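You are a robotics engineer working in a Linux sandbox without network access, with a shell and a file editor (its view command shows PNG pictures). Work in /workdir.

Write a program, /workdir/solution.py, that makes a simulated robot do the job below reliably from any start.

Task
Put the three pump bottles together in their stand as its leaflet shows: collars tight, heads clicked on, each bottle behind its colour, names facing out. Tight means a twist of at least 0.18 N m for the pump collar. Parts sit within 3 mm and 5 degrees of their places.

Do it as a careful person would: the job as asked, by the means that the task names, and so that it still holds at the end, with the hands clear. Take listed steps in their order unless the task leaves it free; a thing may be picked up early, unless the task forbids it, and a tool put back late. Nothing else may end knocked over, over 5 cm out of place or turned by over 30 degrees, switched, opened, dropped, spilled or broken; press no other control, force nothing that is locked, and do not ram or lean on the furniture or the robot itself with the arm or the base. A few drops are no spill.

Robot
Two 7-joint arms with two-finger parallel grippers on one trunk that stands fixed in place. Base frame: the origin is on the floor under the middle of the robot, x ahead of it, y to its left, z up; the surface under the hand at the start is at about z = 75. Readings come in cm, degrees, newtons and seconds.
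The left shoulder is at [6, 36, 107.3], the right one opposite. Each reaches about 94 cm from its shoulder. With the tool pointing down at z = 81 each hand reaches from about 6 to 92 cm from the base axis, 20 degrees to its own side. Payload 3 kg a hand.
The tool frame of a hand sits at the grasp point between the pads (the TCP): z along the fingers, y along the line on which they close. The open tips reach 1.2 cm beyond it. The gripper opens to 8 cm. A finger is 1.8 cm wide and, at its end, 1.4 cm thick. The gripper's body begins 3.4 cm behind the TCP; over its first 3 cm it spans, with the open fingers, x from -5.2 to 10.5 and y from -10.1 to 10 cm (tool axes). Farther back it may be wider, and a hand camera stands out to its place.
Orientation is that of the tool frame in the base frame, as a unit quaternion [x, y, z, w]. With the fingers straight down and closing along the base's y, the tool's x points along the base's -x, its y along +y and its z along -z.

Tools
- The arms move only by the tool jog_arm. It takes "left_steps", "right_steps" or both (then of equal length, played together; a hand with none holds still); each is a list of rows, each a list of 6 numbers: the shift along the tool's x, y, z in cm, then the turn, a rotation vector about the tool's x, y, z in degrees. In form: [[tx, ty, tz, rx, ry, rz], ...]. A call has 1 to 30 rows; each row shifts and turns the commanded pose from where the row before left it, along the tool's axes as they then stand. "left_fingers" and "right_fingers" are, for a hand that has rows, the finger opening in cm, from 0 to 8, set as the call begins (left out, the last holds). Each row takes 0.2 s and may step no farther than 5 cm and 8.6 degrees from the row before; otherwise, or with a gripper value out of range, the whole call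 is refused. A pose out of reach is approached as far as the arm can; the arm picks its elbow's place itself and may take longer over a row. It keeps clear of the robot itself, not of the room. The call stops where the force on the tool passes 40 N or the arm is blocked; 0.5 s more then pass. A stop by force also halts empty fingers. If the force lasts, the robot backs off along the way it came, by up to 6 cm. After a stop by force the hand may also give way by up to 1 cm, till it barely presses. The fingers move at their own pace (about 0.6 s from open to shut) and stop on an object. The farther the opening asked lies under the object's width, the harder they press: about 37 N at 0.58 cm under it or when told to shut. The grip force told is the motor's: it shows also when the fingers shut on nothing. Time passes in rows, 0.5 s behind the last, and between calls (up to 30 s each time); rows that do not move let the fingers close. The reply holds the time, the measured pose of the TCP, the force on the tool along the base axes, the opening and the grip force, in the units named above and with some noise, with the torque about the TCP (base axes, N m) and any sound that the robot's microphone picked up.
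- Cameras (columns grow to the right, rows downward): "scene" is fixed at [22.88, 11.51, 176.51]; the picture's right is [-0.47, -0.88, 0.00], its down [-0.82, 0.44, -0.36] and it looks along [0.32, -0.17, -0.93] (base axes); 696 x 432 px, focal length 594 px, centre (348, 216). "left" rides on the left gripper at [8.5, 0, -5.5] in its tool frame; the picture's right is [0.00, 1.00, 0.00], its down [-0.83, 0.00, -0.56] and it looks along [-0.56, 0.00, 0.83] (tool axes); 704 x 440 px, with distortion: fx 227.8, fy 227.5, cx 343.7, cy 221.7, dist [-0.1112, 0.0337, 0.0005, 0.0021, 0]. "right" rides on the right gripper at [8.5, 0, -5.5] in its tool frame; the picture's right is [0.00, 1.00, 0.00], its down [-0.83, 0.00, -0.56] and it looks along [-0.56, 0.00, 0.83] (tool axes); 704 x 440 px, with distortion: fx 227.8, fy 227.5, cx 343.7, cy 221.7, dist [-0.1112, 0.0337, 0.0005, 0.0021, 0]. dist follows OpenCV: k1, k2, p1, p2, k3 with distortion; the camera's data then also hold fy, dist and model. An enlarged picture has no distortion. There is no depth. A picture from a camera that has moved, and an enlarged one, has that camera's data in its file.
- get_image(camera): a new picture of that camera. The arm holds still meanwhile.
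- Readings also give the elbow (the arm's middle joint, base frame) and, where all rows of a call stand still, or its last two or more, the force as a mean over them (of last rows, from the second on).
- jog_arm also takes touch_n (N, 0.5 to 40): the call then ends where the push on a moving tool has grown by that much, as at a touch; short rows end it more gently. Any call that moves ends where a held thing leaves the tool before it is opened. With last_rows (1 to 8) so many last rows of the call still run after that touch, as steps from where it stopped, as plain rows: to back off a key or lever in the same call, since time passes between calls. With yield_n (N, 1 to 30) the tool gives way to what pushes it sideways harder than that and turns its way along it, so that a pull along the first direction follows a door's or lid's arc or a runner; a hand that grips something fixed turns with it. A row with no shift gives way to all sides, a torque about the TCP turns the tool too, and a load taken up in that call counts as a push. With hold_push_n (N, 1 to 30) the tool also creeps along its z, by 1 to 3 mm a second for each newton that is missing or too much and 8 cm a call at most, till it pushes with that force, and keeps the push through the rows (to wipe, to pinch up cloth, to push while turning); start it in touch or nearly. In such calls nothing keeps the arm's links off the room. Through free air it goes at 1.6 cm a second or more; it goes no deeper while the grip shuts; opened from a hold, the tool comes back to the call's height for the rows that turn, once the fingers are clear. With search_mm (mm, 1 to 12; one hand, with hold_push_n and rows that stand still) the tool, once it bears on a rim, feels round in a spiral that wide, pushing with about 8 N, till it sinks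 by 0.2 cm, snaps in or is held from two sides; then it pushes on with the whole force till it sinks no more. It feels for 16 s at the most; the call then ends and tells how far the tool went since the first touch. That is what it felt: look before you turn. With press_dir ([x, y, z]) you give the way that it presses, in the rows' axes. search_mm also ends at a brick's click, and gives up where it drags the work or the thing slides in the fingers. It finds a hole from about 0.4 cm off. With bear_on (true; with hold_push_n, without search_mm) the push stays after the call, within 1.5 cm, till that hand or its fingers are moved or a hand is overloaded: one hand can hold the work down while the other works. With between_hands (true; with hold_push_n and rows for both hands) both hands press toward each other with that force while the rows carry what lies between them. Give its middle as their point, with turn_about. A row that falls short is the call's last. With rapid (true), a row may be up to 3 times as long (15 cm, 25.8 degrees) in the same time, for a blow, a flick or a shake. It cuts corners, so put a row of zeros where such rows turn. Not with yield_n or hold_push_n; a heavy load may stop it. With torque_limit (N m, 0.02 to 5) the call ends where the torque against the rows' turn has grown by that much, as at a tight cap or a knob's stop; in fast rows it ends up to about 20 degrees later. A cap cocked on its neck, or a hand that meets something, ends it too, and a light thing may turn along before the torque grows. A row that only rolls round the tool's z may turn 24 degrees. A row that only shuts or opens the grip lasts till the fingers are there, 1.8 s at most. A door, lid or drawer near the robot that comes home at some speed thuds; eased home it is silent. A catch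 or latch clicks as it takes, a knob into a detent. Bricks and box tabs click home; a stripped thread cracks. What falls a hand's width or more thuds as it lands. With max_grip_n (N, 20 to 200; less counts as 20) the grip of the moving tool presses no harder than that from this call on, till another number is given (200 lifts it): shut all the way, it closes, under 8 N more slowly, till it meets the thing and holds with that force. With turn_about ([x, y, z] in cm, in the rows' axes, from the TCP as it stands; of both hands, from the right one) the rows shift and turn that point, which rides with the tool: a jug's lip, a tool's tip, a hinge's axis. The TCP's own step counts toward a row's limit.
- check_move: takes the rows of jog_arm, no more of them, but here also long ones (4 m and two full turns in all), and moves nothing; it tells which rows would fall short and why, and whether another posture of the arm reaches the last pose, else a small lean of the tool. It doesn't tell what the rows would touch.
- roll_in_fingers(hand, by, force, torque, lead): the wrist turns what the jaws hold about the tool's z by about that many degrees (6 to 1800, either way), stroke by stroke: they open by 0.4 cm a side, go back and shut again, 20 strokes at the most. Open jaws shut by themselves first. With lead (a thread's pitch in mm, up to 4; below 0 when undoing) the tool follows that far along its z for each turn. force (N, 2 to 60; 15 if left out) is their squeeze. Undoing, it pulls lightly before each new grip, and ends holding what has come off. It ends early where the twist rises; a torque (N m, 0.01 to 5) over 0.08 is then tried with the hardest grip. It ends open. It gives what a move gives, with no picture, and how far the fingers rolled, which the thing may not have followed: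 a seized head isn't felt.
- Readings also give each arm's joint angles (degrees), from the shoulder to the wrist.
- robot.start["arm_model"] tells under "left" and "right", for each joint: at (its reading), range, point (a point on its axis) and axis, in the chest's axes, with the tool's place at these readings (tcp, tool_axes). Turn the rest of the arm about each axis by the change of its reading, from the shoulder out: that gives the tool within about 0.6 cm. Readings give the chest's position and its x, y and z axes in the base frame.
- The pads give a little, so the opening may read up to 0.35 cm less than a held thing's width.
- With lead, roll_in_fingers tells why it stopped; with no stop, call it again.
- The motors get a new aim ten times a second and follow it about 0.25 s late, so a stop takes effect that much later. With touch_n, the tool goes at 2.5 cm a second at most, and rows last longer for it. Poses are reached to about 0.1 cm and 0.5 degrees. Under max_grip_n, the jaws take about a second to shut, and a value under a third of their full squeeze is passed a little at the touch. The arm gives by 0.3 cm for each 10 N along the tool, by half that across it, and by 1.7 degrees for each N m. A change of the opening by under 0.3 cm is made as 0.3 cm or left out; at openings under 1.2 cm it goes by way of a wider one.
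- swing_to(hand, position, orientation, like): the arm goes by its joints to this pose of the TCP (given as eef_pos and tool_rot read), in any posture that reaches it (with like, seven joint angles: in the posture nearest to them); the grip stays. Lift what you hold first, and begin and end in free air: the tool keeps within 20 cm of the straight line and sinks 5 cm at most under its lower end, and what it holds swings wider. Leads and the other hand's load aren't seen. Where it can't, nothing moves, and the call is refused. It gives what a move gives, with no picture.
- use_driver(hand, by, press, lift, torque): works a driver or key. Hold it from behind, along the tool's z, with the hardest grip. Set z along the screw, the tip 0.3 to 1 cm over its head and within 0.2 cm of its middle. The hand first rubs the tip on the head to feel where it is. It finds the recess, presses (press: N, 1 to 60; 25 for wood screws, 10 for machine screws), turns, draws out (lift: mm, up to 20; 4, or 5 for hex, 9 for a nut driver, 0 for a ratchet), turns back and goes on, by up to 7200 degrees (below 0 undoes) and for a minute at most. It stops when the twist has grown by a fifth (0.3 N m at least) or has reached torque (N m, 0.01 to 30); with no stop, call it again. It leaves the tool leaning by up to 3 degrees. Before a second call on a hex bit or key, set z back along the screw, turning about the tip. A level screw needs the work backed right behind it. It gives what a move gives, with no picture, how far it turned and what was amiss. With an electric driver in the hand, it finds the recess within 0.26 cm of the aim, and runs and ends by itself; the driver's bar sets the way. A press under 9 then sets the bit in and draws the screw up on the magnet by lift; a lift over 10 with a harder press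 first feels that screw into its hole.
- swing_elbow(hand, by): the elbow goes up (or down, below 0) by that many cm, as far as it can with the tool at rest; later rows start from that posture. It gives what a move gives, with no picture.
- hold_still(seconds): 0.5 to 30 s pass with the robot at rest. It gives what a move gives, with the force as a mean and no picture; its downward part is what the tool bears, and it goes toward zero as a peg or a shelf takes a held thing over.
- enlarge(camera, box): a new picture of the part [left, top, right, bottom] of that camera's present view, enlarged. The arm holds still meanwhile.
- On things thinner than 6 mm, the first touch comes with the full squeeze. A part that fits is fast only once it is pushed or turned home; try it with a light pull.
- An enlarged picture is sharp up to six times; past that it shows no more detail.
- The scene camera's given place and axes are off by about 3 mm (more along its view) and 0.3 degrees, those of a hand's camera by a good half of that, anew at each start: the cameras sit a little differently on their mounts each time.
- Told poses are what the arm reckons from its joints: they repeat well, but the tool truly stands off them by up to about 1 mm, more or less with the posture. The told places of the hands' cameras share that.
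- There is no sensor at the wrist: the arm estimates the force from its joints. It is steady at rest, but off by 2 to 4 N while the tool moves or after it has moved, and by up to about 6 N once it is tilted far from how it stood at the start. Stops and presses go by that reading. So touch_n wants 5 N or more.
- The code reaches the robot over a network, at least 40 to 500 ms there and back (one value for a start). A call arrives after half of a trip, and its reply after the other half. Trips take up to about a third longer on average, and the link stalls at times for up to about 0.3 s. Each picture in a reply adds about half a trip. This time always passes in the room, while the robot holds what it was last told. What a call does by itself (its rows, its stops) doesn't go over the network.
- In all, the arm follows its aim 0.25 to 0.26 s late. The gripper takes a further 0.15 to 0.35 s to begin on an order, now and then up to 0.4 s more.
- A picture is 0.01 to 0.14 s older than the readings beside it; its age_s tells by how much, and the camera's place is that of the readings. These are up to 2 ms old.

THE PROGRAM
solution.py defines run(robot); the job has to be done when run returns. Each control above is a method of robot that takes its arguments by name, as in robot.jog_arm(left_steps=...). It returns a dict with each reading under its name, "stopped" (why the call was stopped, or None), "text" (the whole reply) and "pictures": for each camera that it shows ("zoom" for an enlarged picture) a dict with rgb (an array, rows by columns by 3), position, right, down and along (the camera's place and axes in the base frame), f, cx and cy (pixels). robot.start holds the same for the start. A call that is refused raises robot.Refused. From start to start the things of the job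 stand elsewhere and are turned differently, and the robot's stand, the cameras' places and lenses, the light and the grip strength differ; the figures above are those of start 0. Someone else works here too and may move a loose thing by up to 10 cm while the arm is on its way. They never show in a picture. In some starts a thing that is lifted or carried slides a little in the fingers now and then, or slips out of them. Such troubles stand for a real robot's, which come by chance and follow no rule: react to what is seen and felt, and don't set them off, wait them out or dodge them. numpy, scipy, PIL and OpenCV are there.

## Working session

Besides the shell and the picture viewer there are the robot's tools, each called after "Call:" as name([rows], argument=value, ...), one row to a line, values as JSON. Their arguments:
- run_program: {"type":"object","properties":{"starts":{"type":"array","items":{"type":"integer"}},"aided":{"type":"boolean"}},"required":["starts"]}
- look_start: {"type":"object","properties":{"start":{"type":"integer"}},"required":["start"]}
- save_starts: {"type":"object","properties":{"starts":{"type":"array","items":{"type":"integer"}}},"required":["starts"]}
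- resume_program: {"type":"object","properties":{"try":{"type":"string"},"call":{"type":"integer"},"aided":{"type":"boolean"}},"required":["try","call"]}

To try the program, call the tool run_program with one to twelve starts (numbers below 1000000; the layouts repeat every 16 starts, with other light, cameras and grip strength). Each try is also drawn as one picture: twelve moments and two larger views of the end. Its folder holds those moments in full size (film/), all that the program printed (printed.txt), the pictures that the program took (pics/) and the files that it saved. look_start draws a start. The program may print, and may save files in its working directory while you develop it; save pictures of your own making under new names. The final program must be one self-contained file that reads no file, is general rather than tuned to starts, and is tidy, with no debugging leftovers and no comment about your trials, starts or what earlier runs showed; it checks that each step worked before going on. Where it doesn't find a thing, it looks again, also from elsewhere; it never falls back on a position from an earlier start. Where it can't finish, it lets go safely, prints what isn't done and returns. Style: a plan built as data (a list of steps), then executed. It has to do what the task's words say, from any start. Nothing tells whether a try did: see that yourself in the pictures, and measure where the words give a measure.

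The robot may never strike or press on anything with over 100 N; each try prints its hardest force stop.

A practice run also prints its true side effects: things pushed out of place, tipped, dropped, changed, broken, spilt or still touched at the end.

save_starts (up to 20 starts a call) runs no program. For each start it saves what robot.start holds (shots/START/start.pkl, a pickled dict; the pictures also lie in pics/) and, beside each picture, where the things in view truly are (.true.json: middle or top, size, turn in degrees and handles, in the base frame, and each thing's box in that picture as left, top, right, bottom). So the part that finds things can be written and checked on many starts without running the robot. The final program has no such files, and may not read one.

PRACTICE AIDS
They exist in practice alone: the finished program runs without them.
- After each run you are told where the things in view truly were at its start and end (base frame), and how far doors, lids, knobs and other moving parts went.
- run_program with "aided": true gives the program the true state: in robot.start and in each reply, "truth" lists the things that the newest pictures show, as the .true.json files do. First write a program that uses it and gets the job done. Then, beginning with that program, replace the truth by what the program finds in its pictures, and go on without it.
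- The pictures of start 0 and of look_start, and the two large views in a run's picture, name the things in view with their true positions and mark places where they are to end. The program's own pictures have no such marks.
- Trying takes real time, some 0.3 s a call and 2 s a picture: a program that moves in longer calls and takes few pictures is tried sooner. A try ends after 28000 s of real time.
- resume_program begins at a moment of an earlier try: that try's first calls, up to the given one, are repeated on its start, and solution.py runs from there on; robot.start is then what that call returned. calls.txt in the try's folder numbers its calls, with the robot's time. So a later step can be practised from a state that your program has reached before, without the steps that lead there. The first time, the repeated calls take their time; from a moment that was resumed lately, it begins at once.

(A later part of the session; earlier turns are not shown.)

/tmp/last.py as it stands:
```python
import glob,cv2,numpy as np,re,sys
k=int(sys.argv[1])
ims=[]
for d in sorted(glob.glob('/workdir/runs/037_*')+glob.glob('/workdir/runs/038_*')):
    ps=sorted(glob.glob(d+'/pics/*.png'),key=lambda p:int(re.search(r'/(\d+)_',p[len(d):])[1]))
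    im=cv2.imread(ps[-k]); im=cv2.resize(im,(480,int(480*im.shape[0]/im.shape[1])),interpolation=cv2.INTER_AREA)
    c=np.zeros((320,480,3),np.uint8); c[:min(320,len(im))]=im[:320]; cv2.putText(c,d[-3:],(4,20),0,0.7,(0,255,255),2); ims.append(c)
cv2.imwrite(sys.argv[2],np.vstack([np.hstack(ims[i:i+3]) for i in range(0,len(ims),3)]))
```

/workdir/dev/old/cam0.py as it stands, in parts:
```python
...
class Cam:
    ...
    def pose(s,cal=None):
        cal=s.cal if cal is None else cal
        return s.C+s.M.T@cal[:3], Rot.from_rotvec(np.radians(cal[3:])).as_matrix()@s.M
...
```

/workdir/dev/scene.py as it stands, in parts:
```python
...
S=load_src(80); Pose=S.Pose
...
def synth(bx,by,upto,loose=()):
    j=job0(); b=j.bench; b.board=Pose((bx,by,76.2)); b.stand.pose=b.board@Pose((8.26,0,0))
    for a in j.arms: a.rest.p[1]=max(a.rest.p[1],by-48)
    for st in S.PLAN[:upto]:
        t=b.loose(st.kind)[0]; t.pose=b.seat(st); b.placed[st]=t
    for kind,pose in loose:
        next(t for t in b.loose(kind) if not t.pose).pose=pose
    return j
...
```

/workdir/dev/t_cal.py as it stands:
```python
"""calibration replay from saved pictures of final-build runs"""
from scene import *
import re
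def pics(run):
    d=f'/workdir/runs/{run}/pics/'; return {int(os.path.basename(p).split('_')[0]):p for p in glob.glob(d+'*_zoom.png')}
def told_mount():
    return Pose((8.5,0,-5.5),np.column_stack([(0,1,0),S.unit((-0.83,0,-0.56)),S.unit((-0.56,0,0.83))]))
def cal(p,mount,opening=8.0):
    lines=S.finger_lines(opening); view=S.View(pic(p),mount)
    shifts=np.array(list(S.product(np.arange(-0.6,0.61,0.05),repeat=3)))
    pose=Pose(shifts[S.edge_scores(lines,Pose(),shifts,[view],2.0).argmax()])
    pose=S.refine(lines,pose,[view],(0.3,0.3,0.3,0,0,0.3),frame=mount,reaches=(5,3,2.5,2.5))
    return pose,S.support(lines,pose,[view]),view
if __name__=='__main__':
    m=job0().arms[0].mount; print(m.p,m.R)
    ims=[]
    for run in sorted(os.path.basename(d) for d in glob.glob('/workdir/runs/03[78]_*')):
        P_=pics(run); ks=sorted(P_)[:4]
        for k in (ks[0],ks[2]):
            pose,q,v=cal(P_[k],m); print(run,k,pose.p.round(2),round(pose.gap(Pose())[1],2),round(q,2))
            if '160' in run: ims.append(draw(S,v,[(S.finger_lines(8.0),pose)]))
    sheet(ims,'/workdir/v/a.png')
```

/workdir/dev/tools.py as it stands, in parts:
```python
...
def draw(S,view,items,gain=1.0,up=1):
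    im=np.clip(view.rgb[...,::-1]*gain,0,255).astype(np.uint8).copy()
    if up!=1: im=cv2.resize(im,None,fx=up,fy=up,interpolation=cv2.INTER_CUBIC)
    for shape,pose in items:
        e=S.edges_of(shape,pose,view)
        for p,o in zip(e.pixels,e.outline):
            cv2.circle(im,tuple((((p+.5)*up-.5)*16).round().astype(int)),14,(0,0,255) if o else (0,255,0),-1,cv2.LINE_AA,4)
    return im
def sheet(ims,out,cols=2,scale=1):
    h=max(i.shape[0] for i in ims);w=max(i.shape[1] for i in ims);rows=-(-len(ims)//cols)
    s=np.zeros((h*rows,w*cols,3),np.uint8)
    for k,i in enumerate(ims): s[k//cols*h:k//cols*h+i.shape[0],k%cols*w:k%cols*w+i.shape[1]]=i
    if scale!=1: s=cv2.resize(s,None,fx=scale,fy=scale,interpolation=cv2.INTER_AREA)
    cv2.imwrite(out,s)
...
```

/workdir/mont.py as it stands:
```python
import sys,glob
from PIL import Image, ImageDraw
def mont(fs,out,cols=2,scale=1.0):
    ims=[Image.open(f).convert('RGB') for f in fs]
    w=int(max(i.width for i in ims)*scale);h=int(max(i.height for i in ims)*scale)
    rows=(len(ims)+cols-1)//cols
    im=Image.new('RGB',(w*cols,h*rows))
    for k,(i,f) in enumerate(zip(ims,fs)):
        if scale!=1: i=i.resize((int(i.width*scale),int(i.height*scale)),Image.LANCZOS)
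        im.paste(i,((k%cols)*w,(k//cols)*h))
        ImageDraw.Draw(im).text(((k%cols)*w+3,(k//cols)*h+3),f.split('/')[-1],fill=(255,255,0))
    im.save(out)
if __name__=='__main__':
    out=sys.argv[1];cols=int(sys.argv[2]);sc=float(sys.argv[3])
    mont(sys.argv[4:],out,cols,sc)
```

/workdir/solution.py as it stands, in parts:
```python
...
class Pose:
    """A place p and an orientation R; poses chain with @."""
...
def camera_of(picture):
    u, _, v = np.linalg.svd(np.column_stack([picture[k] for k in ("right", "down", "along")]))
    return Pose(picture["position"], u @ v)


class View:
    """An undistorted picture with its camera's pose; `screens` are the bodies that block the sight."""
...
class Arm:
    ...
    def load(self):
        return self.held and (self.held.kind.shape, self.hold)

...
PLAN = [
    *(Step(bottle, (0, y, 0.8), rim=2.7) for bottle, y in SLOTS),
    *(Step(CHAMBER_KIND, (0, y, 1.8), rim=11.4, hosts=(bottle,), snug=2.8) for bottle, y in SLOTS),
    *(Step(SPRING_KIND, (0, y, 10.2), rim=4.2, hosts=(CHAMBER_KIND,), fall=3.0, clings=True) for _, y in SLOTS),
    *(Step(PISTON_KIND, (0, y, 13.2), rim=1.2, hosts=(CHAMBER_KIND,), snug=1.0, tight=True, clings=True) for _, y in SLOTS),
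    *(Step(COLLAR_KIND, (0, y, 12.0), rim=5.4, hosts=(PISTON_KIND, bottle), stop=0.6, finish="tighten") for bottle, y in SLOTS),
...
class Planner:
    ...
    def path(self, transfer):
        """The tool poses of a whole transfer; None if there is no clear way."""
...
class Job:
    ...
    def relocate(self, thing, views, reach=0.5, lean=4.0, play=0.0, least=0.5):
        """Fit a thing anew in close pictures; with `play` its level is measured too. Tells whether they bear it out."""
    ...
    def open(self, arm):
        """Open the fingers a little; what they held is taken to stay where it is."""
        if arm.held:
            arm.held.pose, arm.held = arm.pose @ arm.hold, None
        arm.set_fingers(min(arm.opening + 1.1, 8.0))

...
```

Call:
run_program(starts=[168,169,170,171,172,173,174,175,176,177])

```text
start 168: the program ran to its end; ended at 1847 s after 1182 calls; force stops 0; side effects: none; picture: runs/042_start168/film.png
truly, at the start (base frame, cm): refill bottle middle [71.0, 8.5, 82.4], turned -90.0 degrees; pump chamber middle [71.0, -26.5, 82.5], turned -90.0 degrees; pump spring middle [52.2, -12.5, 77.7], turned -170.0 degrees; pump piston middle [75.2, -4.9, 78.3], turned 146.0 degrees; refill bottle middle [71.0, 16.9, 82.4], turned -86.0 degrees; pump chamber middle [71.0, -34.0, 82.5], turned -90.0 degrees; pump spring middle [45.6, -5.3, 77.7], turned 37.0 degrees; pump piston middle [44.9, 16.7, 78.3], turned 88.0 degrees; refill bottle middle [71.0, 25.3, 82.4], turned -93.0 degrees; pump chamber middle [71.0, -41.5, 82.5], turned -90.0 degrees; pump spring middle [63.9, 27.8, 77.7], turned 42.0 degrees; pump piston middle [51.5, 22.4, 78.3], turned 129.0 degrees; drip tray middle [56.3, -13.0, 77.0], turned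 -86.0 degrees; name strip middle [48.5, 16.0, 77.6], turned -90.0 degrees; pump collar middle [62.0, -26.5, 77.6], turned -90.0 degrees; pump head middle [52.1, -26.5, 77.2], turned -90.0 degrees
truly, at the end (base frame, cm): refill bottle middle [68.7, -1.7, 83.2], turned -90.0 degrees; pump chamber middle [68.7, -1.6, 84.3], turned -90.0 degrees; pump spring middle [68.7, -16.4, 87.9], turned -176.0 degrees; pump piston middle [68.7, -16.3, 91.5], turned 159.0 degrees; refill bottle middle [68.7, -9.0, 83.2], turned -90.0 degrees; pump chamber middle [68.7, -9.0, 84.3], turned -91.0 degrees; pump spring middle [68.8, -9.0, 87.9], turned 44.0 degrees; pump piston middle [68.7, -9.1, 91.5], turned 84.0 degrees; refill bottle middle [68.7, -16.4, 83.2], turned -90.0 degrees; pump spring middle [68.7, -1.6, 87.9], turned 38.0 degrees; pump piston middle [68.8, -1.7, 91.5], turned 129.0 degrees; drip tray middle [63.5, -9.1, 78.6], turned -90.0 degrees; name strip middle [61.0, -9.0, 79.2], turned -90.0 degrees; pump collar middle [68.7, -1.7, 89.6], turned -145.0 degrees; pump head middle [67.4, -1.7, 93.7], turned -90.0 degrees; pump collar middle [68.7, -9.0, 89.6], turned -7.0 degrees
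All steps are done.

start 169: the program ran to its end; ended at 1625 s after 1280 calls; force stops 0; side effects: none; picture: runs/042_start169/film.png
truly, at the start (base frame, cm): refill bottle middle [66.0, 3.5, 82.4], turned -90.0 degrees; pump chamber middle [66.0, -31.5, 82.5], turned -90.0 degrees; pump spring middle [60.6, 11.8, 77.7], turned 10.0 degrees; pump piston middle [52.3, -20.7, 78.3], turned 130.0 degrees; refill bottle middle [66.0, 11.9, 82.4], turned -86.0 degrees; pump chamber middle [66.0, -39.0, 82.5], turned -90.0 degrees; pump spring middle [46.4, 26.5, 76.6], turned -32.0 degrees; pump piston middle [56.7, 8.7, 78.3], turned -166.0 degrees; refill bottle middle [66.0, 20.3, 82.4], turned -93.0 degrees; pump chamber middle [66.0, -46.5, 82.5], turned -90.0 degrees; pump spring middle [46.6, 14.5, 77.7], turned -153.0 degrees; pump piston middle [58.7, 24.6, 78.3], turned -74.0 degrees; drip tray middle [43.9, -18.1, 77.0], turned 113.0 degrees; name strip middle [43.5, 11.0, 77.6], turned -90.0 degrees; pump collar middle [57.0, -31.5, 77.6], turned -90.0 degrees; pump head middle [47.1, -31.5, 77.2], turned -90.0 degrees
truly, at the end (base frame, cm): refill bottle middle [63.7, -6.7, 83.2], turned -89.0 degrees; pump chamber middle [63.7, -6.6, 84.3], turned -84.0 degrees; pump spring middle [63.6, -14.1, 87.9], turned 12.0 degrees; pump piston middle [63.7, -21.4, 91.5], turned 131.0 degrees; refill bottle middle [63.7, -14.1, 83.2], turned -90.0 degrees; pump spring middle [63.6, -21.4, 87.9], turned 84.0 degrees; pump piston middle [63.7, -14.1, 91.5], turned -164.0 degrees; refill bottle middle [63.7, -21.5, 83.2], turned -90.0 degrees; pump spring middle [63.6, -6.7, 87.9], turned -144.0 degrees; pump piston middle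 [63.7, -6.6, 91.5], turned -68.0 degrees; drip tray middle [58.5, -14.1, 78.6], turned -90.0 degrees; name strip middle [56.0, -13.9, 79.2], turned -90.0 degrees; pump collar middle [63.7, -6.7, 89.6], turned -113.0 degrees; pump head middle [62.4, -6.6, 93.7], turned -90.0 degrees; pump collar middle [63.7, -14.1, 89.6], turned -97.0 degrees; pump head middle [62.3, -14.1, 93.7], turned -90.0 degrees
put in the spring (left): the spring would not go in
put in the spring (right): the right arm stopped: stopped in row 1 (right hand): the held thing left the tool; the commanded pose is now the measured one
click on the head (right): neither hand can take the head
All steps are done.

start 170: the program ran to its end; ended at 1543 s after 1163 calls; force stops 0; side effects: none; picture: runs/042_start170/film.png
truly, at the start (base frame, cm): refill bottle middle [56.0, 13.5, 82.4], turned -90.0 degrees; pump chamber middle [56.0, -21.5, 82.5], turned -90.0 degrees; pump spring middle [30.0, -2.8, 77.7], turned -59.0 degrees; pump piston middle [42.4, 2.3, 78.3], turned 74.0 degrees; refill bottle middle [56.0, 21.9, 82.4], turned -86.0 degrees; pump chamber middle [56.0, -29.0, 82.5], turned -90.0 degrees; pump spring middle [28.5, 6.2, 76.5], turned 129.0 degrees; pump piston middle [39.4, 7.1, 78.3], turned -103.0 degrees; refill bottle middle [56.0, 30.3, 82.4], turned -93.0 degrees; pump chamber middle [56.0, -36.5, 82.5], turned -90.0 degrees; pump spring middle [37.6, 22.3, 77.7], turned 112.0 degrees; pump piston middle [32.2, 2.3, 78.3], turned 173.0 degrees; drip tray middle [36.0, -4.0, 77.0], turned -90.0 degrees; name strip middle [33.5, 21.0, 77.6], turned -90.0 degrees; pump collar middle [48.5, -22.2, 77.6], turned -16.0 degrees; pump head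 middle [38.3, -22.2, 77.2], turned -117.0 degrees
truly, at the end (base frame, cm): refill bottle middle [53.7, 3.4, 83.2], turned -89.0 degrees; pump piston middle [53.7, -4.0, 91.5], turned 52.0 degrees; refill bottle middle [53.7, -4.0, 83.2], turned -90.0 degrees; pump piston middle [53.7, 3.4, 91.5], turned -102.0 degrees; refill bottle middle [53.7, -11.5, 83.2], turned -90.0 degrees; pump piston middle [53.7, -11.4, 91.5], turned 178.0 degrees; drip tray middle [48.4, -3.9, 78.6], turned 90.0 degrees; name strip middle [46.0, -3.9, 79.2], turned -90.0 degrees; pump collar middle [53.7, 3.4, 89.6], turned -25.0 degrees; pump head middle [52.3, 3.4, 93.7], turned -89.0 degrees; pump collar middle [53.7, -4.0, 89.6], turned -98.0 degrees; pump head middle [52.3, -4.0, 93.6], turned -90.0 degrees; pump collar middle [53.7, -11.5, 89.6], turned 54.0 degrees; pump head middle [52.3, -11.4, 93.6], turned -90.0 degrees
All steps are done.

start 171: the program ran to its end; ended at 1665 s after 1212 calls; force stops 0; side effects: none; picture: runs/042_start171/film.png
truly, at the start (base frame, cm): refill bottle middle [56.0, 18.5, 82.4], turned -90.0 degrees; pump chamber middle [56.0, -16.5, 82.5], turned -90.0 degrees; pump spring middle [31.7, -4.1, 77.7], turned 21.0 degrees; pump piston middle [31.7, 11.0, 78.3], turned 134.0 degrees; refill bottle middle [56.0, 26.9, 82.4], turned -86.0 degrees; pump chamber middle [56.0, -24.0, 82.5], turned -90.0 degrees; pump spring middle [42.5, 34.4, 77.7], turned -64.0 degrees; pump piston middle [38.1, 22.8, 78.3], turned 135.0 degrees; refill bottle middle [56.0, 35.3, 82.4], turned -93.0 degrees; pump chamber middle [56.0, -31.5, 82.5], turned -90.0 degrees; pump spring middle [35.9, 15.2, 77.7], turned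 -95.0 degrees; pump piston middle [50.4, 29.4, 78.3], turned 180.0 degrees; drip tray middle [38.6, 2.7, 77.0], turned 100.0 degrees; name strip middle [33.5, 26.0, 77.6], turned -90.0 degrees; pump collar middle [48.5, -16.3, 77.6], turned -99.0 degrees; pump head middle [37.1, -16.5, 77.2], turned -90.0 degrees
truly, at the end (base frame, cm): refill bottle middle [53.7, 8.5, 83.2], turned -90.0 degrees; pump chamber middle [53.8, 8.4, 84.3], turned -102.0 degrees; pump piston middle [53.7, -6.4, 91.5], turned 128.0 degrees; refill bottle middle [53.7, 1.0, 83.2], turned -90.0 degrees; pump spring middle [53.7, 8.4, 87.9], turned -58.0 degrees; pump piston middle [53.7, 1.0, 91.5], turned 136.0 degrees; refill bottle middle [53.6, -6.4, 83.2], turned -90.0 degrees; pump spring middle [53.8, 1.0, 87.9], turned 164.0 degrees; pump piston middle [53.7, 8.4, 91.5], turned -174.0 degrees; drip tray middle [48.5, 0.9, 78.6], turned 90.0 degrees; name strip middle [46.0, 0.9, 79.2], turned -90.0 degrees; pump collar middle [53.7, 8.5, 89.6], turned -104.0 degrees; pump head middle [52.4, 8.4, 93.6], turned -90.0 degrees; pump collar middle [53.7, 1.0, 89.6], turned -98.0 degrees; pump head middle [52.4, 1.0, 93.7], turned -90.0 degrees; pump collar middle [53.6, -6.4, 89.6], turned -102.0 degrees
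put in the blue bottle: the left arm stopped: stopped in row 5 (left hand): the held thing left the tool; the commanded pose is now the measured one
All steps are done.

start 172: the program ran to its end; ended at 1614 s after 1174 calls; force stops 0; side effects: none; picture: runs/042_start172/film.png
truly, at the start (base frame, cm): refill bottle middle [61.0, 13.5, 82.4], turned -90.0 degrees; pump chamber middle [61.0, -21.5, 82.5], turned -90.0 degrees; pump spring middle [32.9, 11.5, 75.6], turned 78.0 degrees; pump piston middle [41.5, 23.6, 78.3], turned -75.0 degrees; refill bottle middle [61.0, 21.9, 82.4], turned -86.0 degrees; pump chamber middle [61.0, -29.0, 82.5], turned -90.0 degrees; pump spring middle [42.5, 20.0, 77.7], turned -59.0 degrees; pump piston middle [45.9, -0.8, 78.3], turned 132.0 degrees; refill bottle middle [61.0, 30.3, 82.4], turned -93.0 degrees; pump chamber middle [61.0, -36.5, 82.5], turned -90.0 degrees; pump spring middle [65.3, -2.9, 77.7], turned 90.0 degrees; pump piston middle [35.1, 23.9, 78.3], turned -24.0 degrees; drip tray middle [39.3, -7.7, 77.0], turned 77.0 degrees; name strip middle [38.5, 21.0, 77.6], turned -90.0 degrees; pump collar middle [52.0, -21.5, 77.6], turned -90.0 degrees; pump head middle [45.1, -23.6, 77.2], turned 12.0 degrees
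truly, at the end (base frame, cm): refill bottle middle [58.7, 3.4, 83.2], turned -90.0 degrees; pump chamber middle [58.7, 3.4, 84.3], turned -83.0 degrees; pump piston middle [58.7, -4.0, 91.5], turned -79.0 degrees; refill bottle middle [58.7, -4.0, 83.2], turned -90.0 degrees; pump spring middle [58.7, 3.4, 87.9], turned -97.0 degrees; pump piston middle [58.7, -11.4, 91.5], turned 130.0 degrees; refill bottle middle [58.6, -11.5, 83.2], turned -90.0 degrees; pump spring middle [58.8, -11.5, 87.9], turned 96.0 degrees; pump piston middle [58.7, 3.4, 91.5], turned -18.0 degrees; drip tray middle [53.4, -4.1, 78.6], turned -90.0 degrees; name strip middle [51.0, -4.0, 79.2], turned -90.0 degrees; pump collar middle [58.7, 3.4, 89.6], turned -129.0 degrees; pump head middle [57.4, 3.4, 93.7], turned -90.0 degrees; pump collar middle [58.7, -4.0, 89.6], turned -115.0 degrees; pump head middle [57.3, -4.0, 93.7], turned -90.0 degrees; pump collar middle [58.6, -11.5, 89.6], turned -98.0 degrees
All steps are done.

start 173: the program ran to its end; ended at 1915 s after 1189 calls; force stops 0; side effects: none; picture: runs/042_start173/film.png
truly, at the start (base frame, cm): refill bottle middle [61.0, 13.5, 82.4], turned -90.0 degrees; pump chamber middle [61.0, -21.5, 82.5], turned -90.0 degrees; pump spring middle [65.1, -3.2, 77.7], turned 73.0 degrees; pump piston middle [49.0, 20.6, 78.3], turned -130.0 degrees; refill bottle middle [61.0, 21.9, 82.4], turned -86.0 degrees; pump chamber middle [61.0, -29.0, 82.5], turned -90.0 degrees; pump spring middle [35.6, 5.5, 77.7], turned 75.0 degrees; pump piston middle [54.4, 12.3, 78.3], turned -154.0 degrees; refill bottle middle [61.0, 30.3, 82.4], turned -93.0 degrees; pump chamber middle [61.0, -36.5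, 82.5], turned -90.0 degrees; pump spring middle [36.0, 20.1, 77.7], turned -66.0 degrees; pump piston middle [44.7, 35.5, 78.3], turned -123.0 degrees; drip tray middle [40.7, -6.6, 77.0], turned -118.0 degrees; name strip middle [38.5, 21.0, 77.6], turned -90.0 degrees; pump collar middle [52.0, -21.5, 77.6], turned -90.0 degrees; pump head middle [42.1, -21.5, 77.2], turned -90.0 degrees
truly, at the end (base frame, cm): refill bottle middle [58.7, 3.4, 83.2], turned -90.0 degrees; pump chamber middle [58.7, 3.4, 84.3], turned -89.0 degrees; pump spring middle [58.7, -11.4, 87.9], turned 76.0 degrees; pump piston middle [58.7, -4.0, 91.5], turned -131.0 degrees; refill bottle middle [58.7, -4.0, 83.2], turned -90.0 degrees; pump chamber middle [58.7, -4.0, 84.3], turned -90.0 degrees; pump spring middle [58.7, -4.0, 87.9], turned 73.0 degrees; pump piston middle [58.8, -11.4, 91.5], turned -112.0 degrees; refill bottle middle [58.7, -11.4, 83.2], turned -90.0 degrees; pump spring middle [58.8, 3.5, 87.9], turned -67.0 degrees; pump piston middle [58.7, 3.4, 91.5], turned -123.0 degrees; drip tray middle [53.6, -3.9, 78.6], turned 90.0 degrees; name strip middle [51.0, -3.9, 79.2], turned -90.0 degrees; pump collar middle [58.7, 3.4, 89.6], turned -115.0 degrees; pump head middle [57.4, 3.4, 93.7], turned -90.0 degrees; pump collar middle [58.7, -4.0, 89.6], turned -156.0 degrees
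All steps are done.

start 174: the program ran to its end; ended at 1536 s after 1150 calls; force stops 0; side effects: none; picture: runs/042_start174/film.png
truly, at the start (base frame, cm): refill bottle middle [66.0, 18.5, 82.4], turned -90.0 degrees; pump chamber middle [66.0, -16.5, 82.5], turned -90.0 degrees; pump spring middle [46.3, 33.2, 77.7], turned 137.0 degrees; pump piston middle [57.9, 19.2, 78.3], turned -34.0 degrees; refill bottle middle [66.0, 26.9, 82.4], turned -86.0 degrees; pump chamber middle [66.0, -24.0, 82.5], turned -90.0 degrees; pump spring middle [46.2, 27.9, 77.7], turned -78.0 degrees; pump piston middle [45.9, 15.2, 78.3], turned 94.0 degrees; refill bottle middle [64.9, 37.2, 82.4], turned 41.0 degrees; pump chamber middle [66.0, -31.5, 82.5], turned -90.0 degrees; pump spring middle [58.5, 37.4, 77.7], turned -2.0 degrees; pump piston middle [54.5, 23.4, 78.3], turned 0.0 degrees; drip tray middle [40.4, 0.8, 77.0], turned -81.0 degrees; name strip middle [43.5, 26.0, 77.6], turned -90.0 degrees; pump collar middle [57.0, -16.5, 77.6], turned -90.0 degrees; pump head middle [50.0, -18.0, 77.2], turned 10.0 degrees
truly, at the end (base frame, cm): refill bottle middle [63.7, 8.5, 83.2], turned -90.0 degrees; pump chamber middle [63.7, 8.4, 84.3], turned -84.0 degrees; pump spring middle [63.7, 1.0, 87.9], turned 138.0 degrees; pump piston middle [63.7, 0.9, 91.5], turned -16.0 degrees; refill bottle middle [63.7, 0.9, 83.2], turned -90.0 degrees; pump spring middle [63.8, -6.4, 87.9], turned -80.0 degrees; pump piston middle [63.7, -6.4, 91.5], turned 94.0 degrees; refill bottle middle [63.7, -6.4, 83.2], turned 0.0 degrees; pump spring middle [63.7, 8.5, 87.9], turned 5.0 degrees; pump piston middle [63.7, 8.4, 91.5], turned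 7.0 degrees; drip tray middle [58.6, 0.9, 78.6], turned -90.0 degrees; name strip middle [56.0, 0.9, 79.2], turned -90.0 degrees; pump collar middle [63.7, 8.5, 89.6], turned -101.0 degrees; pump head middle [62.3, 8.4, 93.7], turned -90.0 degrees; pump collar middle [63.7, 0.9, 89.6], turned -101.0 degrees; pump head middle [62.4, 1.0, 93.6], turned -91.0 degrees
All steps are done.

start 175: the program ran to its end; ended at 1627 s after 1220 calls; force stops 0; side effects: none; picture: runs/042_start175/film.png
truly, at the start (base frame, cm): refill bottle middle [61.0, 13.5, 82.4], turned -90.0 degrees; pump chamber middle [61.0, -21.5, 82.5], turned -90.0 degrees; pump spring middle [42.3, 10.5, 77.7], turned -41.0 degrees; pump piston middle [34.6, 27.8, 78.3], turned 40.0 degrees; refill bottle middle [61.0, 21.9, 82.4], turned -86.0 degrees; pump chamber middle [61.0, -29.0, 82.5], turned -90.0 degrees; pump spring middle [50.3, 17.0, 77.7], turned -123.0 degrees; pump piston middle [50.1, 26.7, 78.3], turned -47.0 degrees; refill bottle middle [61.0, 30.3, 82.4], turned -93.0 degrees; pump chamber middle [61.0, -36.5, 82.5], turned -90.0 degrees; pump spring middle [47.5, 14.4, 77.7], turned -88.0 degrees; pump piston middle [50.6, 12.8, 78.3], turned -140.0 degrees; drip tray middle [33.4, -6.6, 76.6], turned -87.0 degrees; name strip middle [38.5, 21.0, 77.6], turned -90.0 degrees; pump collar middle [52.0, -21.5, 77.6], turned -90.0 degrees; pump head middle [41.9, -20.2, 77.2], turned 179.0 degrees
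truly, at the end (base frame, cm): refill bottle middle [58.7, 3.4, 83.2], turned -90.0 degrees; pump chamber middle [58.8, 3.4, 84.3], turned -93.0 degrees; pump spring middle [58.6, -11.4, 87.9], turned -40.0 degrees; pump piston middle [58.7, 3.4, 91.5], turned 33.0 degrees; refill bottle middle [58.7, -4.0, 83.2], turned -90.0 degrees; pump chamber middle [58.7, -4.0, 84.3], turned -92.0 degrees; pump spring middle [58.8, 3.3, 87.9], turned -174.0 degrees; pump piston middle [58.6, -3.9, 91.5], turned -53.0 degrees; refill bottle middle [58.6, -11.4, 83.2], turned -90.0 degrees; pump chamber middle [58.7, -11.4, 84.3], turned -89.0 degrees; pump spring middle [58.7, -3.9, 87.9], turned -92.0 degrees; pump piston middle [58.7, -11.4, 91.5], turned -141.0 degrees; drip tray middle [53.5, -3.9, 78.6], turned 90.0 degrees; name strip middle [51.0, -3.9, 79.2], turned -90.0 degrees; pump collar middle [58.6, -11.4, 89.6], turned -70.0 degrees; pump head middle [57.4, 3.4, 93.7], turned -90.0 degrees
tighten the collar (left): the collar is not where it was
All steps are done.

start 176: the program ran to its end; ended at 2120 s after 1182 calls; force stops 0; side effects: none; picture: runs/042_start176/film.png
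truly, at the start (base frame, cm): refill bottle middle [66.0, 8.5, 82.4], turned -90.0 degrees; pump chamber middle [66.0, -26.5, 82.5], turned -90.0 degrees; pump spring middle [51.9, 2.8, 77.7], turned -165.0 degrees; pump piston middle [56.8, 5.5, 78.3], turned -48.0 degrees; refill bottle middle [66.0, 16.9, 82.4], turned -86.0 degrees; pump chamber middle [66.0, -34.0, 82.5], turned -90.0 degrees; pump spring middle [41.2, 20.8, 77.7], turned 23.0 degrees; pump piston middle [40.6, 17.7, 78.3], turned -146.0 degrees; refill bottle middle [65.5, 26.5, 82.4], turned -82.0 degrees; pump chamber middle [66.0, -41.5, 82.5], turned -90.0 degrees; pump spring middle [60.6, 16.4, 77.7], turned 20.0 degrees; pump piston middle [48.1, 5.2, 78.3], turned -31.0 degrees; drip tray middle [46.5, -10.5, 77.0], turned -54.0 degrees; name strip middle [43.5, 16.0, 77.6], turned -90.0 degrees; pump collar middle [57.0, -26.5, 77.6], turned -90.0 degrees; pump head middle [47.1, -26.5, 77.2], turned -90.0 degrees
truly, at the end (base frame, cm): refill bottle middle [63.7, -1.6, 83.2], turned -90.0 degrees; pump chamber middle [63.7, -1.6, 84.3], turned -96.0 degrees; pump spring middle [63.7, -16.4, 87.9], turned -165.0 degrees; pump piston middle [63.8, -9.1, 91.5], turned -125.0 degrees; refill bottle middle [63.7, -9.1, 83.2], turned -90.0 degrees; pump chamber middle [63.8, -9.1, 84.3], turned -92.0 degrees; pump spring middle [63.7, -1.7, 87.9], turned 10.0 degrees; pump piston middle [63.7, -1.6, 91.5], turned -152.0 degrees; refill bottle middle [63.7, -16.4, 83.2], turned -90.0 degrees; pump chamber middle [63.7, -16.4, 84.3], turned -92.0 degrees; pump spring middle [63.8, -9.1, 87.9], turned 20.0 degrees; pump piston middle [63.7, -16.4, 91.5], turned -32.0 degrees;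 drip tray middle [58.6, -9.1, 78.6], turned 90.0 degrees; name strip middle [56.0, -9.0, 79.2], turned -90.0 degrees; pump collar middle [63.7, -1.6, 89.6], turned -104.0 degrees; pump head middle [62.4, -1.6, 93.7], turned -90.0 degrees
All steps are done.

start 177: the program ran to its end; ended at 1788 s after 1211 calls; force stops 0; side effects: none; picture: runs/042_start177/film.png
truly, at the start (base frame, cm): refill bottle middle [76.0, 8.5, 82.4], turned -90.0 degrees; pump chamber middle [76.0, -26.5, 82.5], turned -90.0 degrees; pump spring middle [62.5, 14.3, 77.7], turned 2.0 degrees; pump piston middle [66.2, 26.8, 78.3], turned -59.0 degrees; refill bottle middle [76.0, 16.9, 82.4], turned -86.0 degrees; pump chamber middle [76.0, -34.0, 82.5], turned -90.0 degrees; pump spring middle [62.6, 18.4, 77.7], turned -52.0 degrees; pump piston middle [48.8, 22.5, 77.1], turned 159.0 degrees; refill bottle middle [76.0, 25.3, 82.4], turned -93.0 degrees; pump chamber middle [76.0, -41.5, 82.5], turned -90.0 degrees; pump spring middle [69.7, 8.3, 77.7], turned -75.0 degrees; pump piston middle [57.1, 19.8, 78.3], turned 34.0 degrees; drip tray middle [54.1, -5.6, 77.0], turned -60.0 degrees; name strip middle [53.5, 16.0, 77.6], turned -90.0 degrees; pump collar middle [67.0, -26.5, 77.6], turned -90.0 degrees; pump head middle [57.1, -26.5, 77.2], turned -90.0 degrees
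truly, at the end (base frame, cm): refill bottle middle [73.7, -1.6, 83.2], turned -90.0 degrees; pump chamber middle [73.7, -1.6, 84.3], turned -91.0 degrees; pump spring middle [73.8, -9.1, 87.9], turned 0.0 degrees; pump piston middle [73.7, -1.6, 91.5], turned -60.0 degrees; refill bottle middle [73.7, -9.1, 83.2], turned -90.0 degrees; pump chamber middle [73.7, -9.0, 84.3], turned -91.0 degrees; pump spring middle [73.8, -1.7, 87.9], turned -20.0 degrees; pump piston middle [73.7, -9.0, 91.5], turned 158.0 degrees; refill bottle middle [73.6, -16.4, 83.2], turned -90.0 degrees; pump chamber middle [73.7, -16.4, 84.3], turned -93.0 degrees; pump spring middle [73.7, -16.5, 87.9], turned -78.0 degrees; pump piston middle [73.7, -16.4, 91.5], turned 30.0 degrees; drip tray middle [68.5, -9.1, 78.6], turned -90.0 degrees; name strip middle [66.0, -9.0, 79.2], turned -90.0 degrees; pump collar middle [73.7, -1.6, 89.6], turned -112.0 degrees; pump head middle [72.4, -1.6, 93.7], turned -90.0 degrees
All steps are done.
```

```bash
cd /workdir && cat > dev/t_heads2.py <<'EOF'
from t_cal import *
S.compare=lambda *a:''
mid={168:(68.7,-9),169:(63.7,-14.1),170:(53.7,-4),171:(53.7,1),172:(58.7,-4),173:(58.7,-4),174:(63.7,1),175:(58.7,-4),176:(63.7,-9),177:(73.7,-9),160:(63.8,-8.9),161:(73.6,-9),164:(73.7,-14),166:(73.7,1)}
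ims=[]
for r in sys.argv[2:]:
    run=os.path.basename(r); n=int(run[-3:]); Q=pics(run); ks=sorted(Q); J={k:json.load(open(Q[k][:-4]+'.json')) for k in ks}; out=[]
    for dy in (7.4,0,-7.4):
        P_=np.array([mid[n][0],mid[n][1]+dy,94.0]); got=[]
        for k in ks:
            j=J[k]; v=P_-j['position']; z=v@np.array(j['along'])
            if z<3 or np.linalg.norm(v)>16 or j['f']<600: continue
            u=j['cx']+j['f']*(v@np.array(j['right']))/z; w=j['cy']+j['f']*(v@np.array(j['down']))/z
            if abs(u-352)<140 and 60<w<400: got.append(k)
        got=got[-2:]; vs=[S.View(pic(Q[k]),S.camera_of(J[k])) for k in got]
        j=synth(50.5,-4,16); th=j.bench.placed[S.PLAN[15]]; j.bench.bodies=lambda but=():[]; j.bench.fixtures=lambda:[]
        th.pose=Pose((*P_[:2],92.55)); log=[]; S.trace=lambda *x:log.append(x)
        j.relocate(th,vs,play=1.05,reach=0.6); out.append('%5.1f(lean%.1f q%.2f)'%(th.pose.yaw,th.pose.lean,log[-1][6]))
        c=cv2.resize(draw(S,vs[0],[],1.5),(240,150),interpolation=cv2.INTER_AREA); cv2.putText(c,str(n),(4,16),0,0.5,(0,255,255),1); ims.append(c)
    print(run,*out,flush=True)
sheet(ims,sys.argv[1],6)
EOF
(./py dev/t_heads2.py v/a1.png runs/042_start16* runs/042_start17[0-3] > /tmp/a1.txt 2>&1 & ./py dev/t_heads2.py v/a2.png runs/042_start17[4-7] runs/038_start16[0146] > /tmp/a2.txt 2>&1; wait); cat /tmp/a1.txt /tmp/a2.txt
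python3 -c "
import cv2,numpy as np
cv2.imwrite('v/a.png',np.vstack([cv2.imread('v/a1.png'),cv2.imread('v/a2.png')]))"
sed -i "s#glob.glob('/workdir/runs/037_\*')+glob.glob('/workdir/runs/038_\*')#glob.glob('/workdir/runs/042_*')#; s#^cv2.imwrite#while len(ims)%3: ims.append(ims[0]*0)\ncv2.imwrite#" /tmp/last.py; python3 /tmp/last.py 1 v/b.png; python3 mont.py v/c.png 4 0.55 runs/042_*/film/11_*; md5sum solution.py runs/042_start177/solution.py
```

```text
042_start168   0.1(lean0.2 q0.90)  -0.6(lean0.2 q0.88)  -0.4(lean0.5 q0.86)
042_start169  -0.2(lean0.6 q0.91)  -0.2(lean0.7 q0.92)  -0.1(lean0.1 q0.90)
042_start170   0.6(lean0.7 q0.93)  -0.2(lean0.7 q0.95)  -0.1(lean0.2 q0.90)
042_start171  -0.2(lean0.8 q0.92)  -0.7(lean0.8 q0.91)   0.0(lean0.2 q0.91)
042_start172  -0.2(lean0.7 q0.93)   0.1(lean0.7 q0.88)   0.1(lean0.4 q0.92)
042_start173   0.3(lean0.8 q0.92)  -0.2(lean1.0 q0.89)   0.2(lean0.3 q0.87)
042_start174  -0.4(lean0.6 q0.92)  -1.1(lean0.3 q0.90)   0.1(lean0.5 q0.89)
042_start175   0.1(lean0.6 q0.94)   0.1(lean0.3 q0.88)  -0.1(lean0.3 q0.89)
042_start176  -0.4(lean0.5 q0.91)   0.8(lean0.8 q0.90)   0.0(lean0.5 q0.88)
042_start177  -0.2(lean1.3 q0.95)  -0.9(lean1.1 q0.90)   0.3(lean0.4 q0.90)
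038_start160  -0.0(lean0.3 q0.90)  -0.3(lean0.3 q0.90)   0.3(lean0.4 q0.88)
038_start161   0.0(lean1.0 q0.95)  -0.4(lean0.4 q0.89)  -0.3(lean0.4 q0.89)
038_start164   0.1(lean0.3 q0.92)   0.1(lean0.3 q0.91)   0.1(lean0.6 q0.87)
038_start166  -0.1(lean1.2 q0.91)  -0.0(lean0.7 q0.89)   0.3(lean0.4 q0.87)
5f10586bbdc5b1179ab756f0ad84f802  solution.py
5f10586bbdc5b1179ab756f0ad84f802  runs/042_start177/solution.py
```

View /workdir/v/a.png

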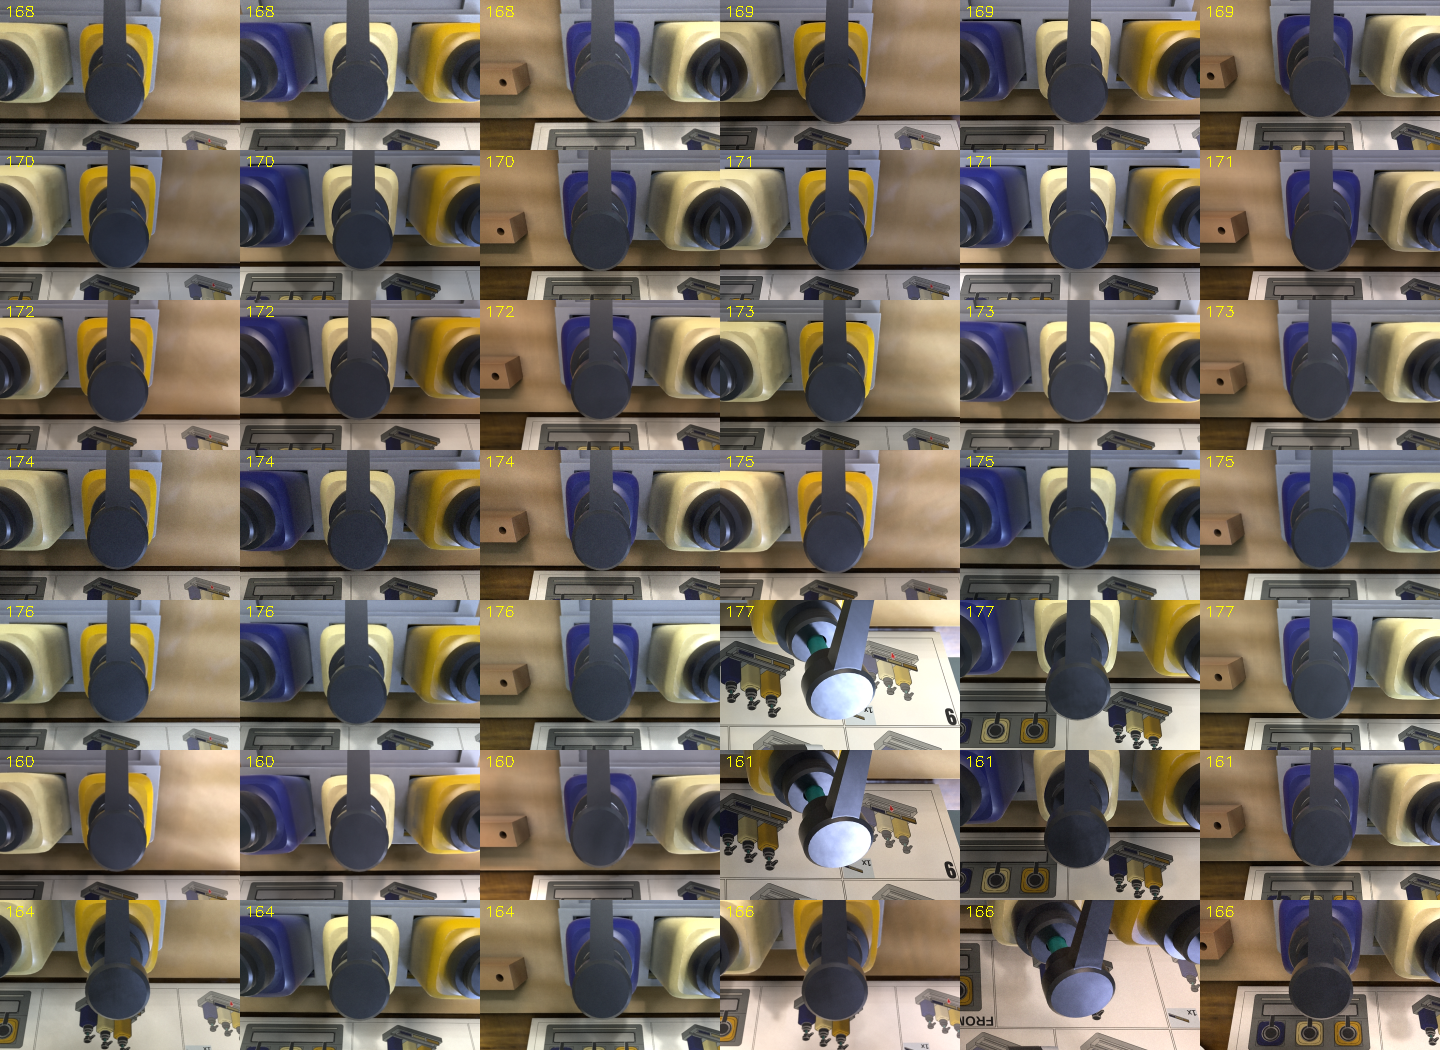

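View /workdir/v/b.png

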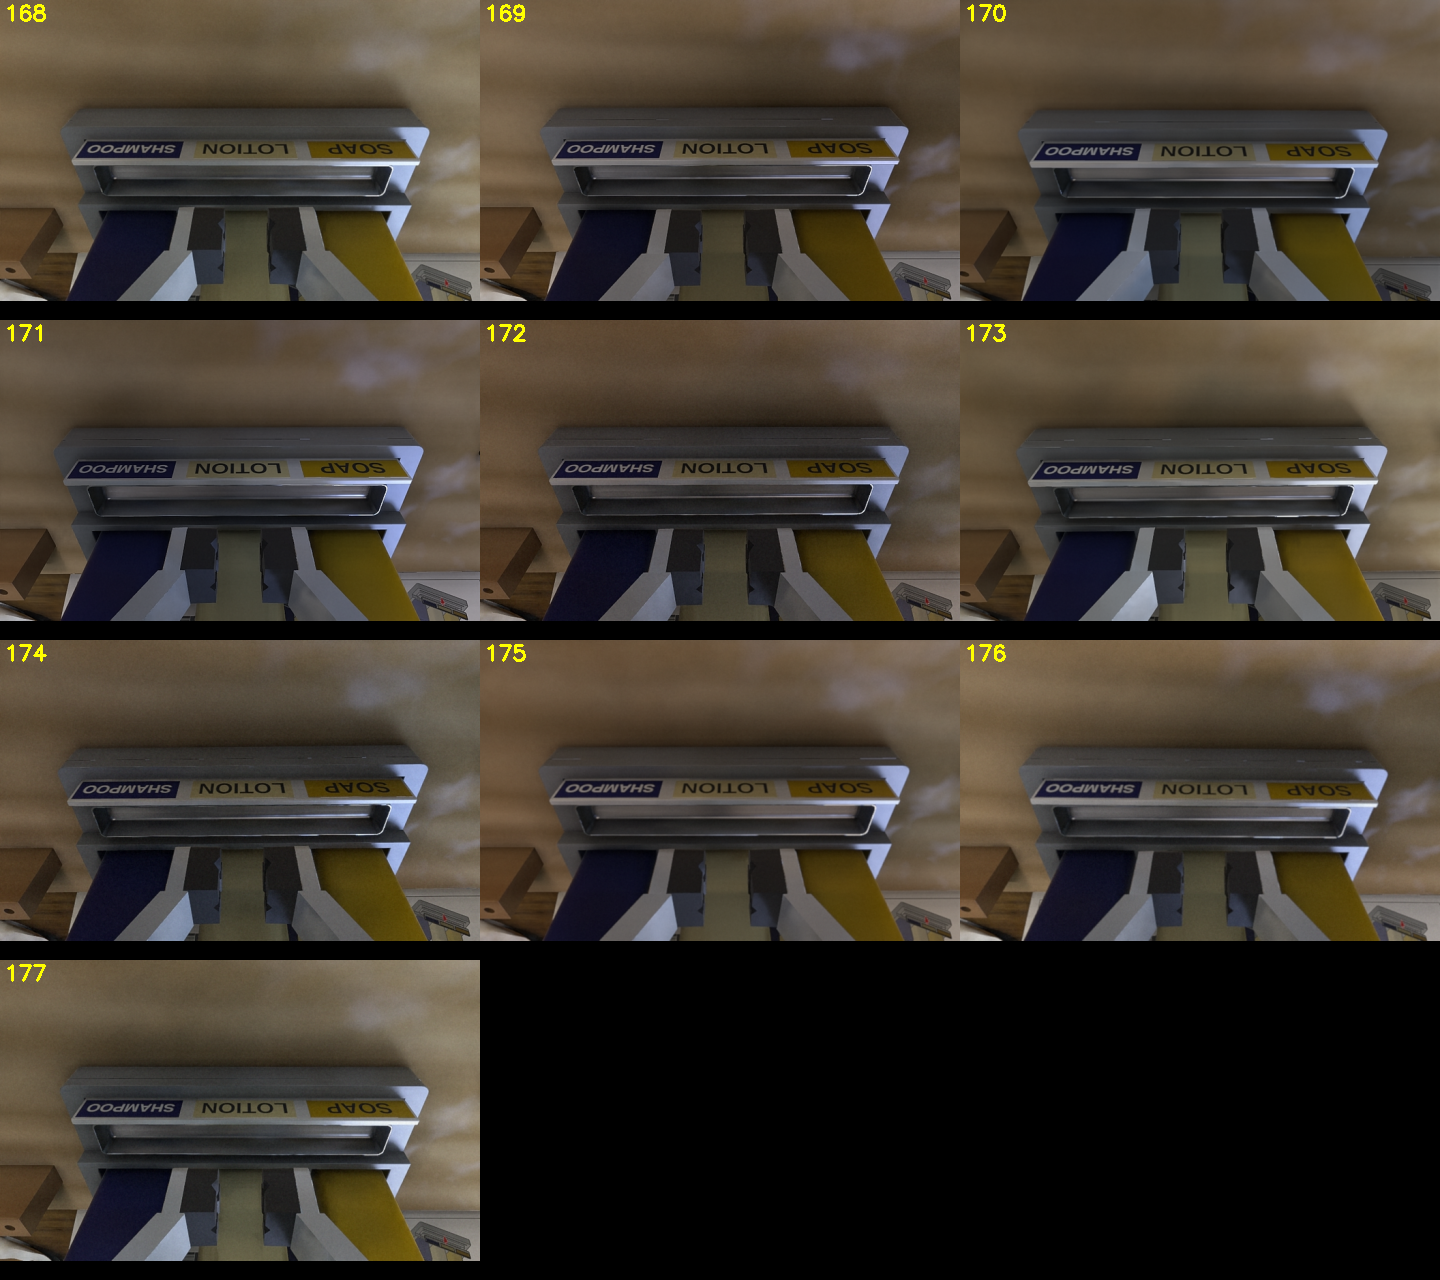

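View /workdir/v/c.png

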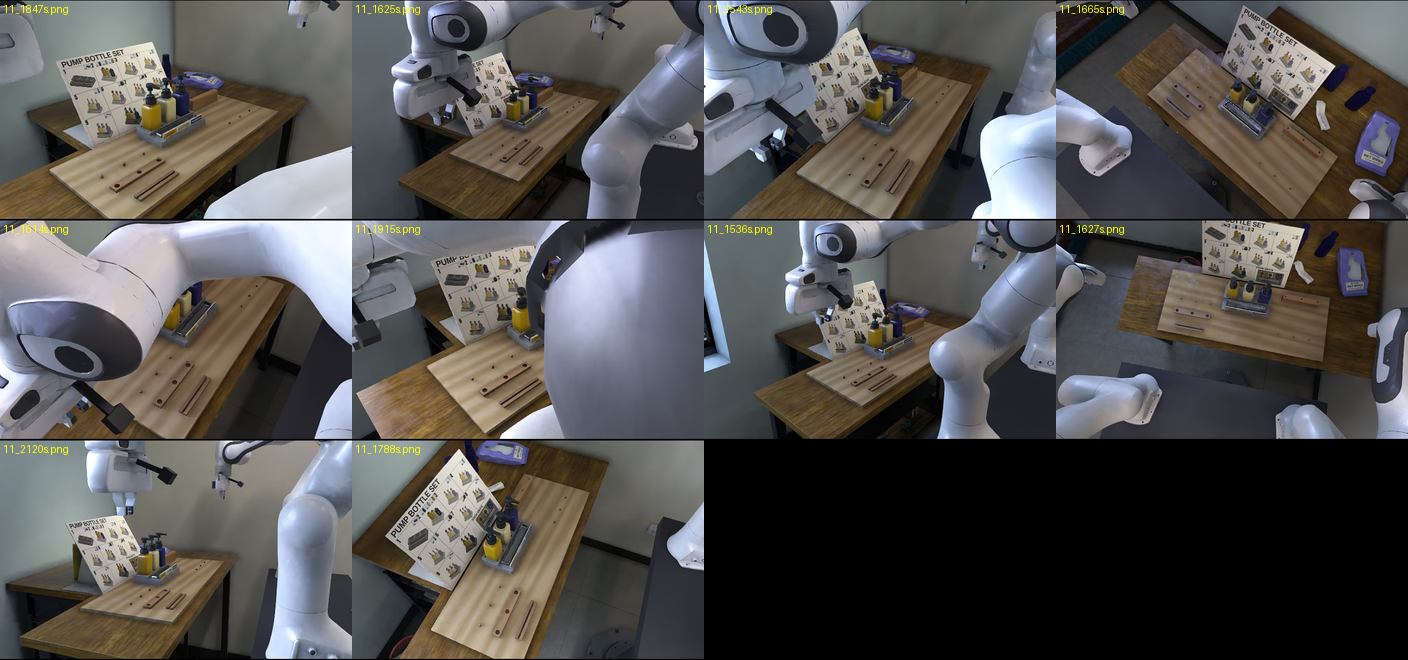

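```bash
cd /workdir && md5sum solution.py /tmp/final_B.py && python3 -m py_compile solution.py && echo compiled && wc -l solution.py && ls runs | tail -3
```

```text
5f10586bbdc5b1179ab756f0ad84f802  solution.py
5f10586bbdc5b1179ab756f0ad84f802  /tmp/final_B.py
compiled
2162 solution.py
042_start175
042_start176
042_start177
```

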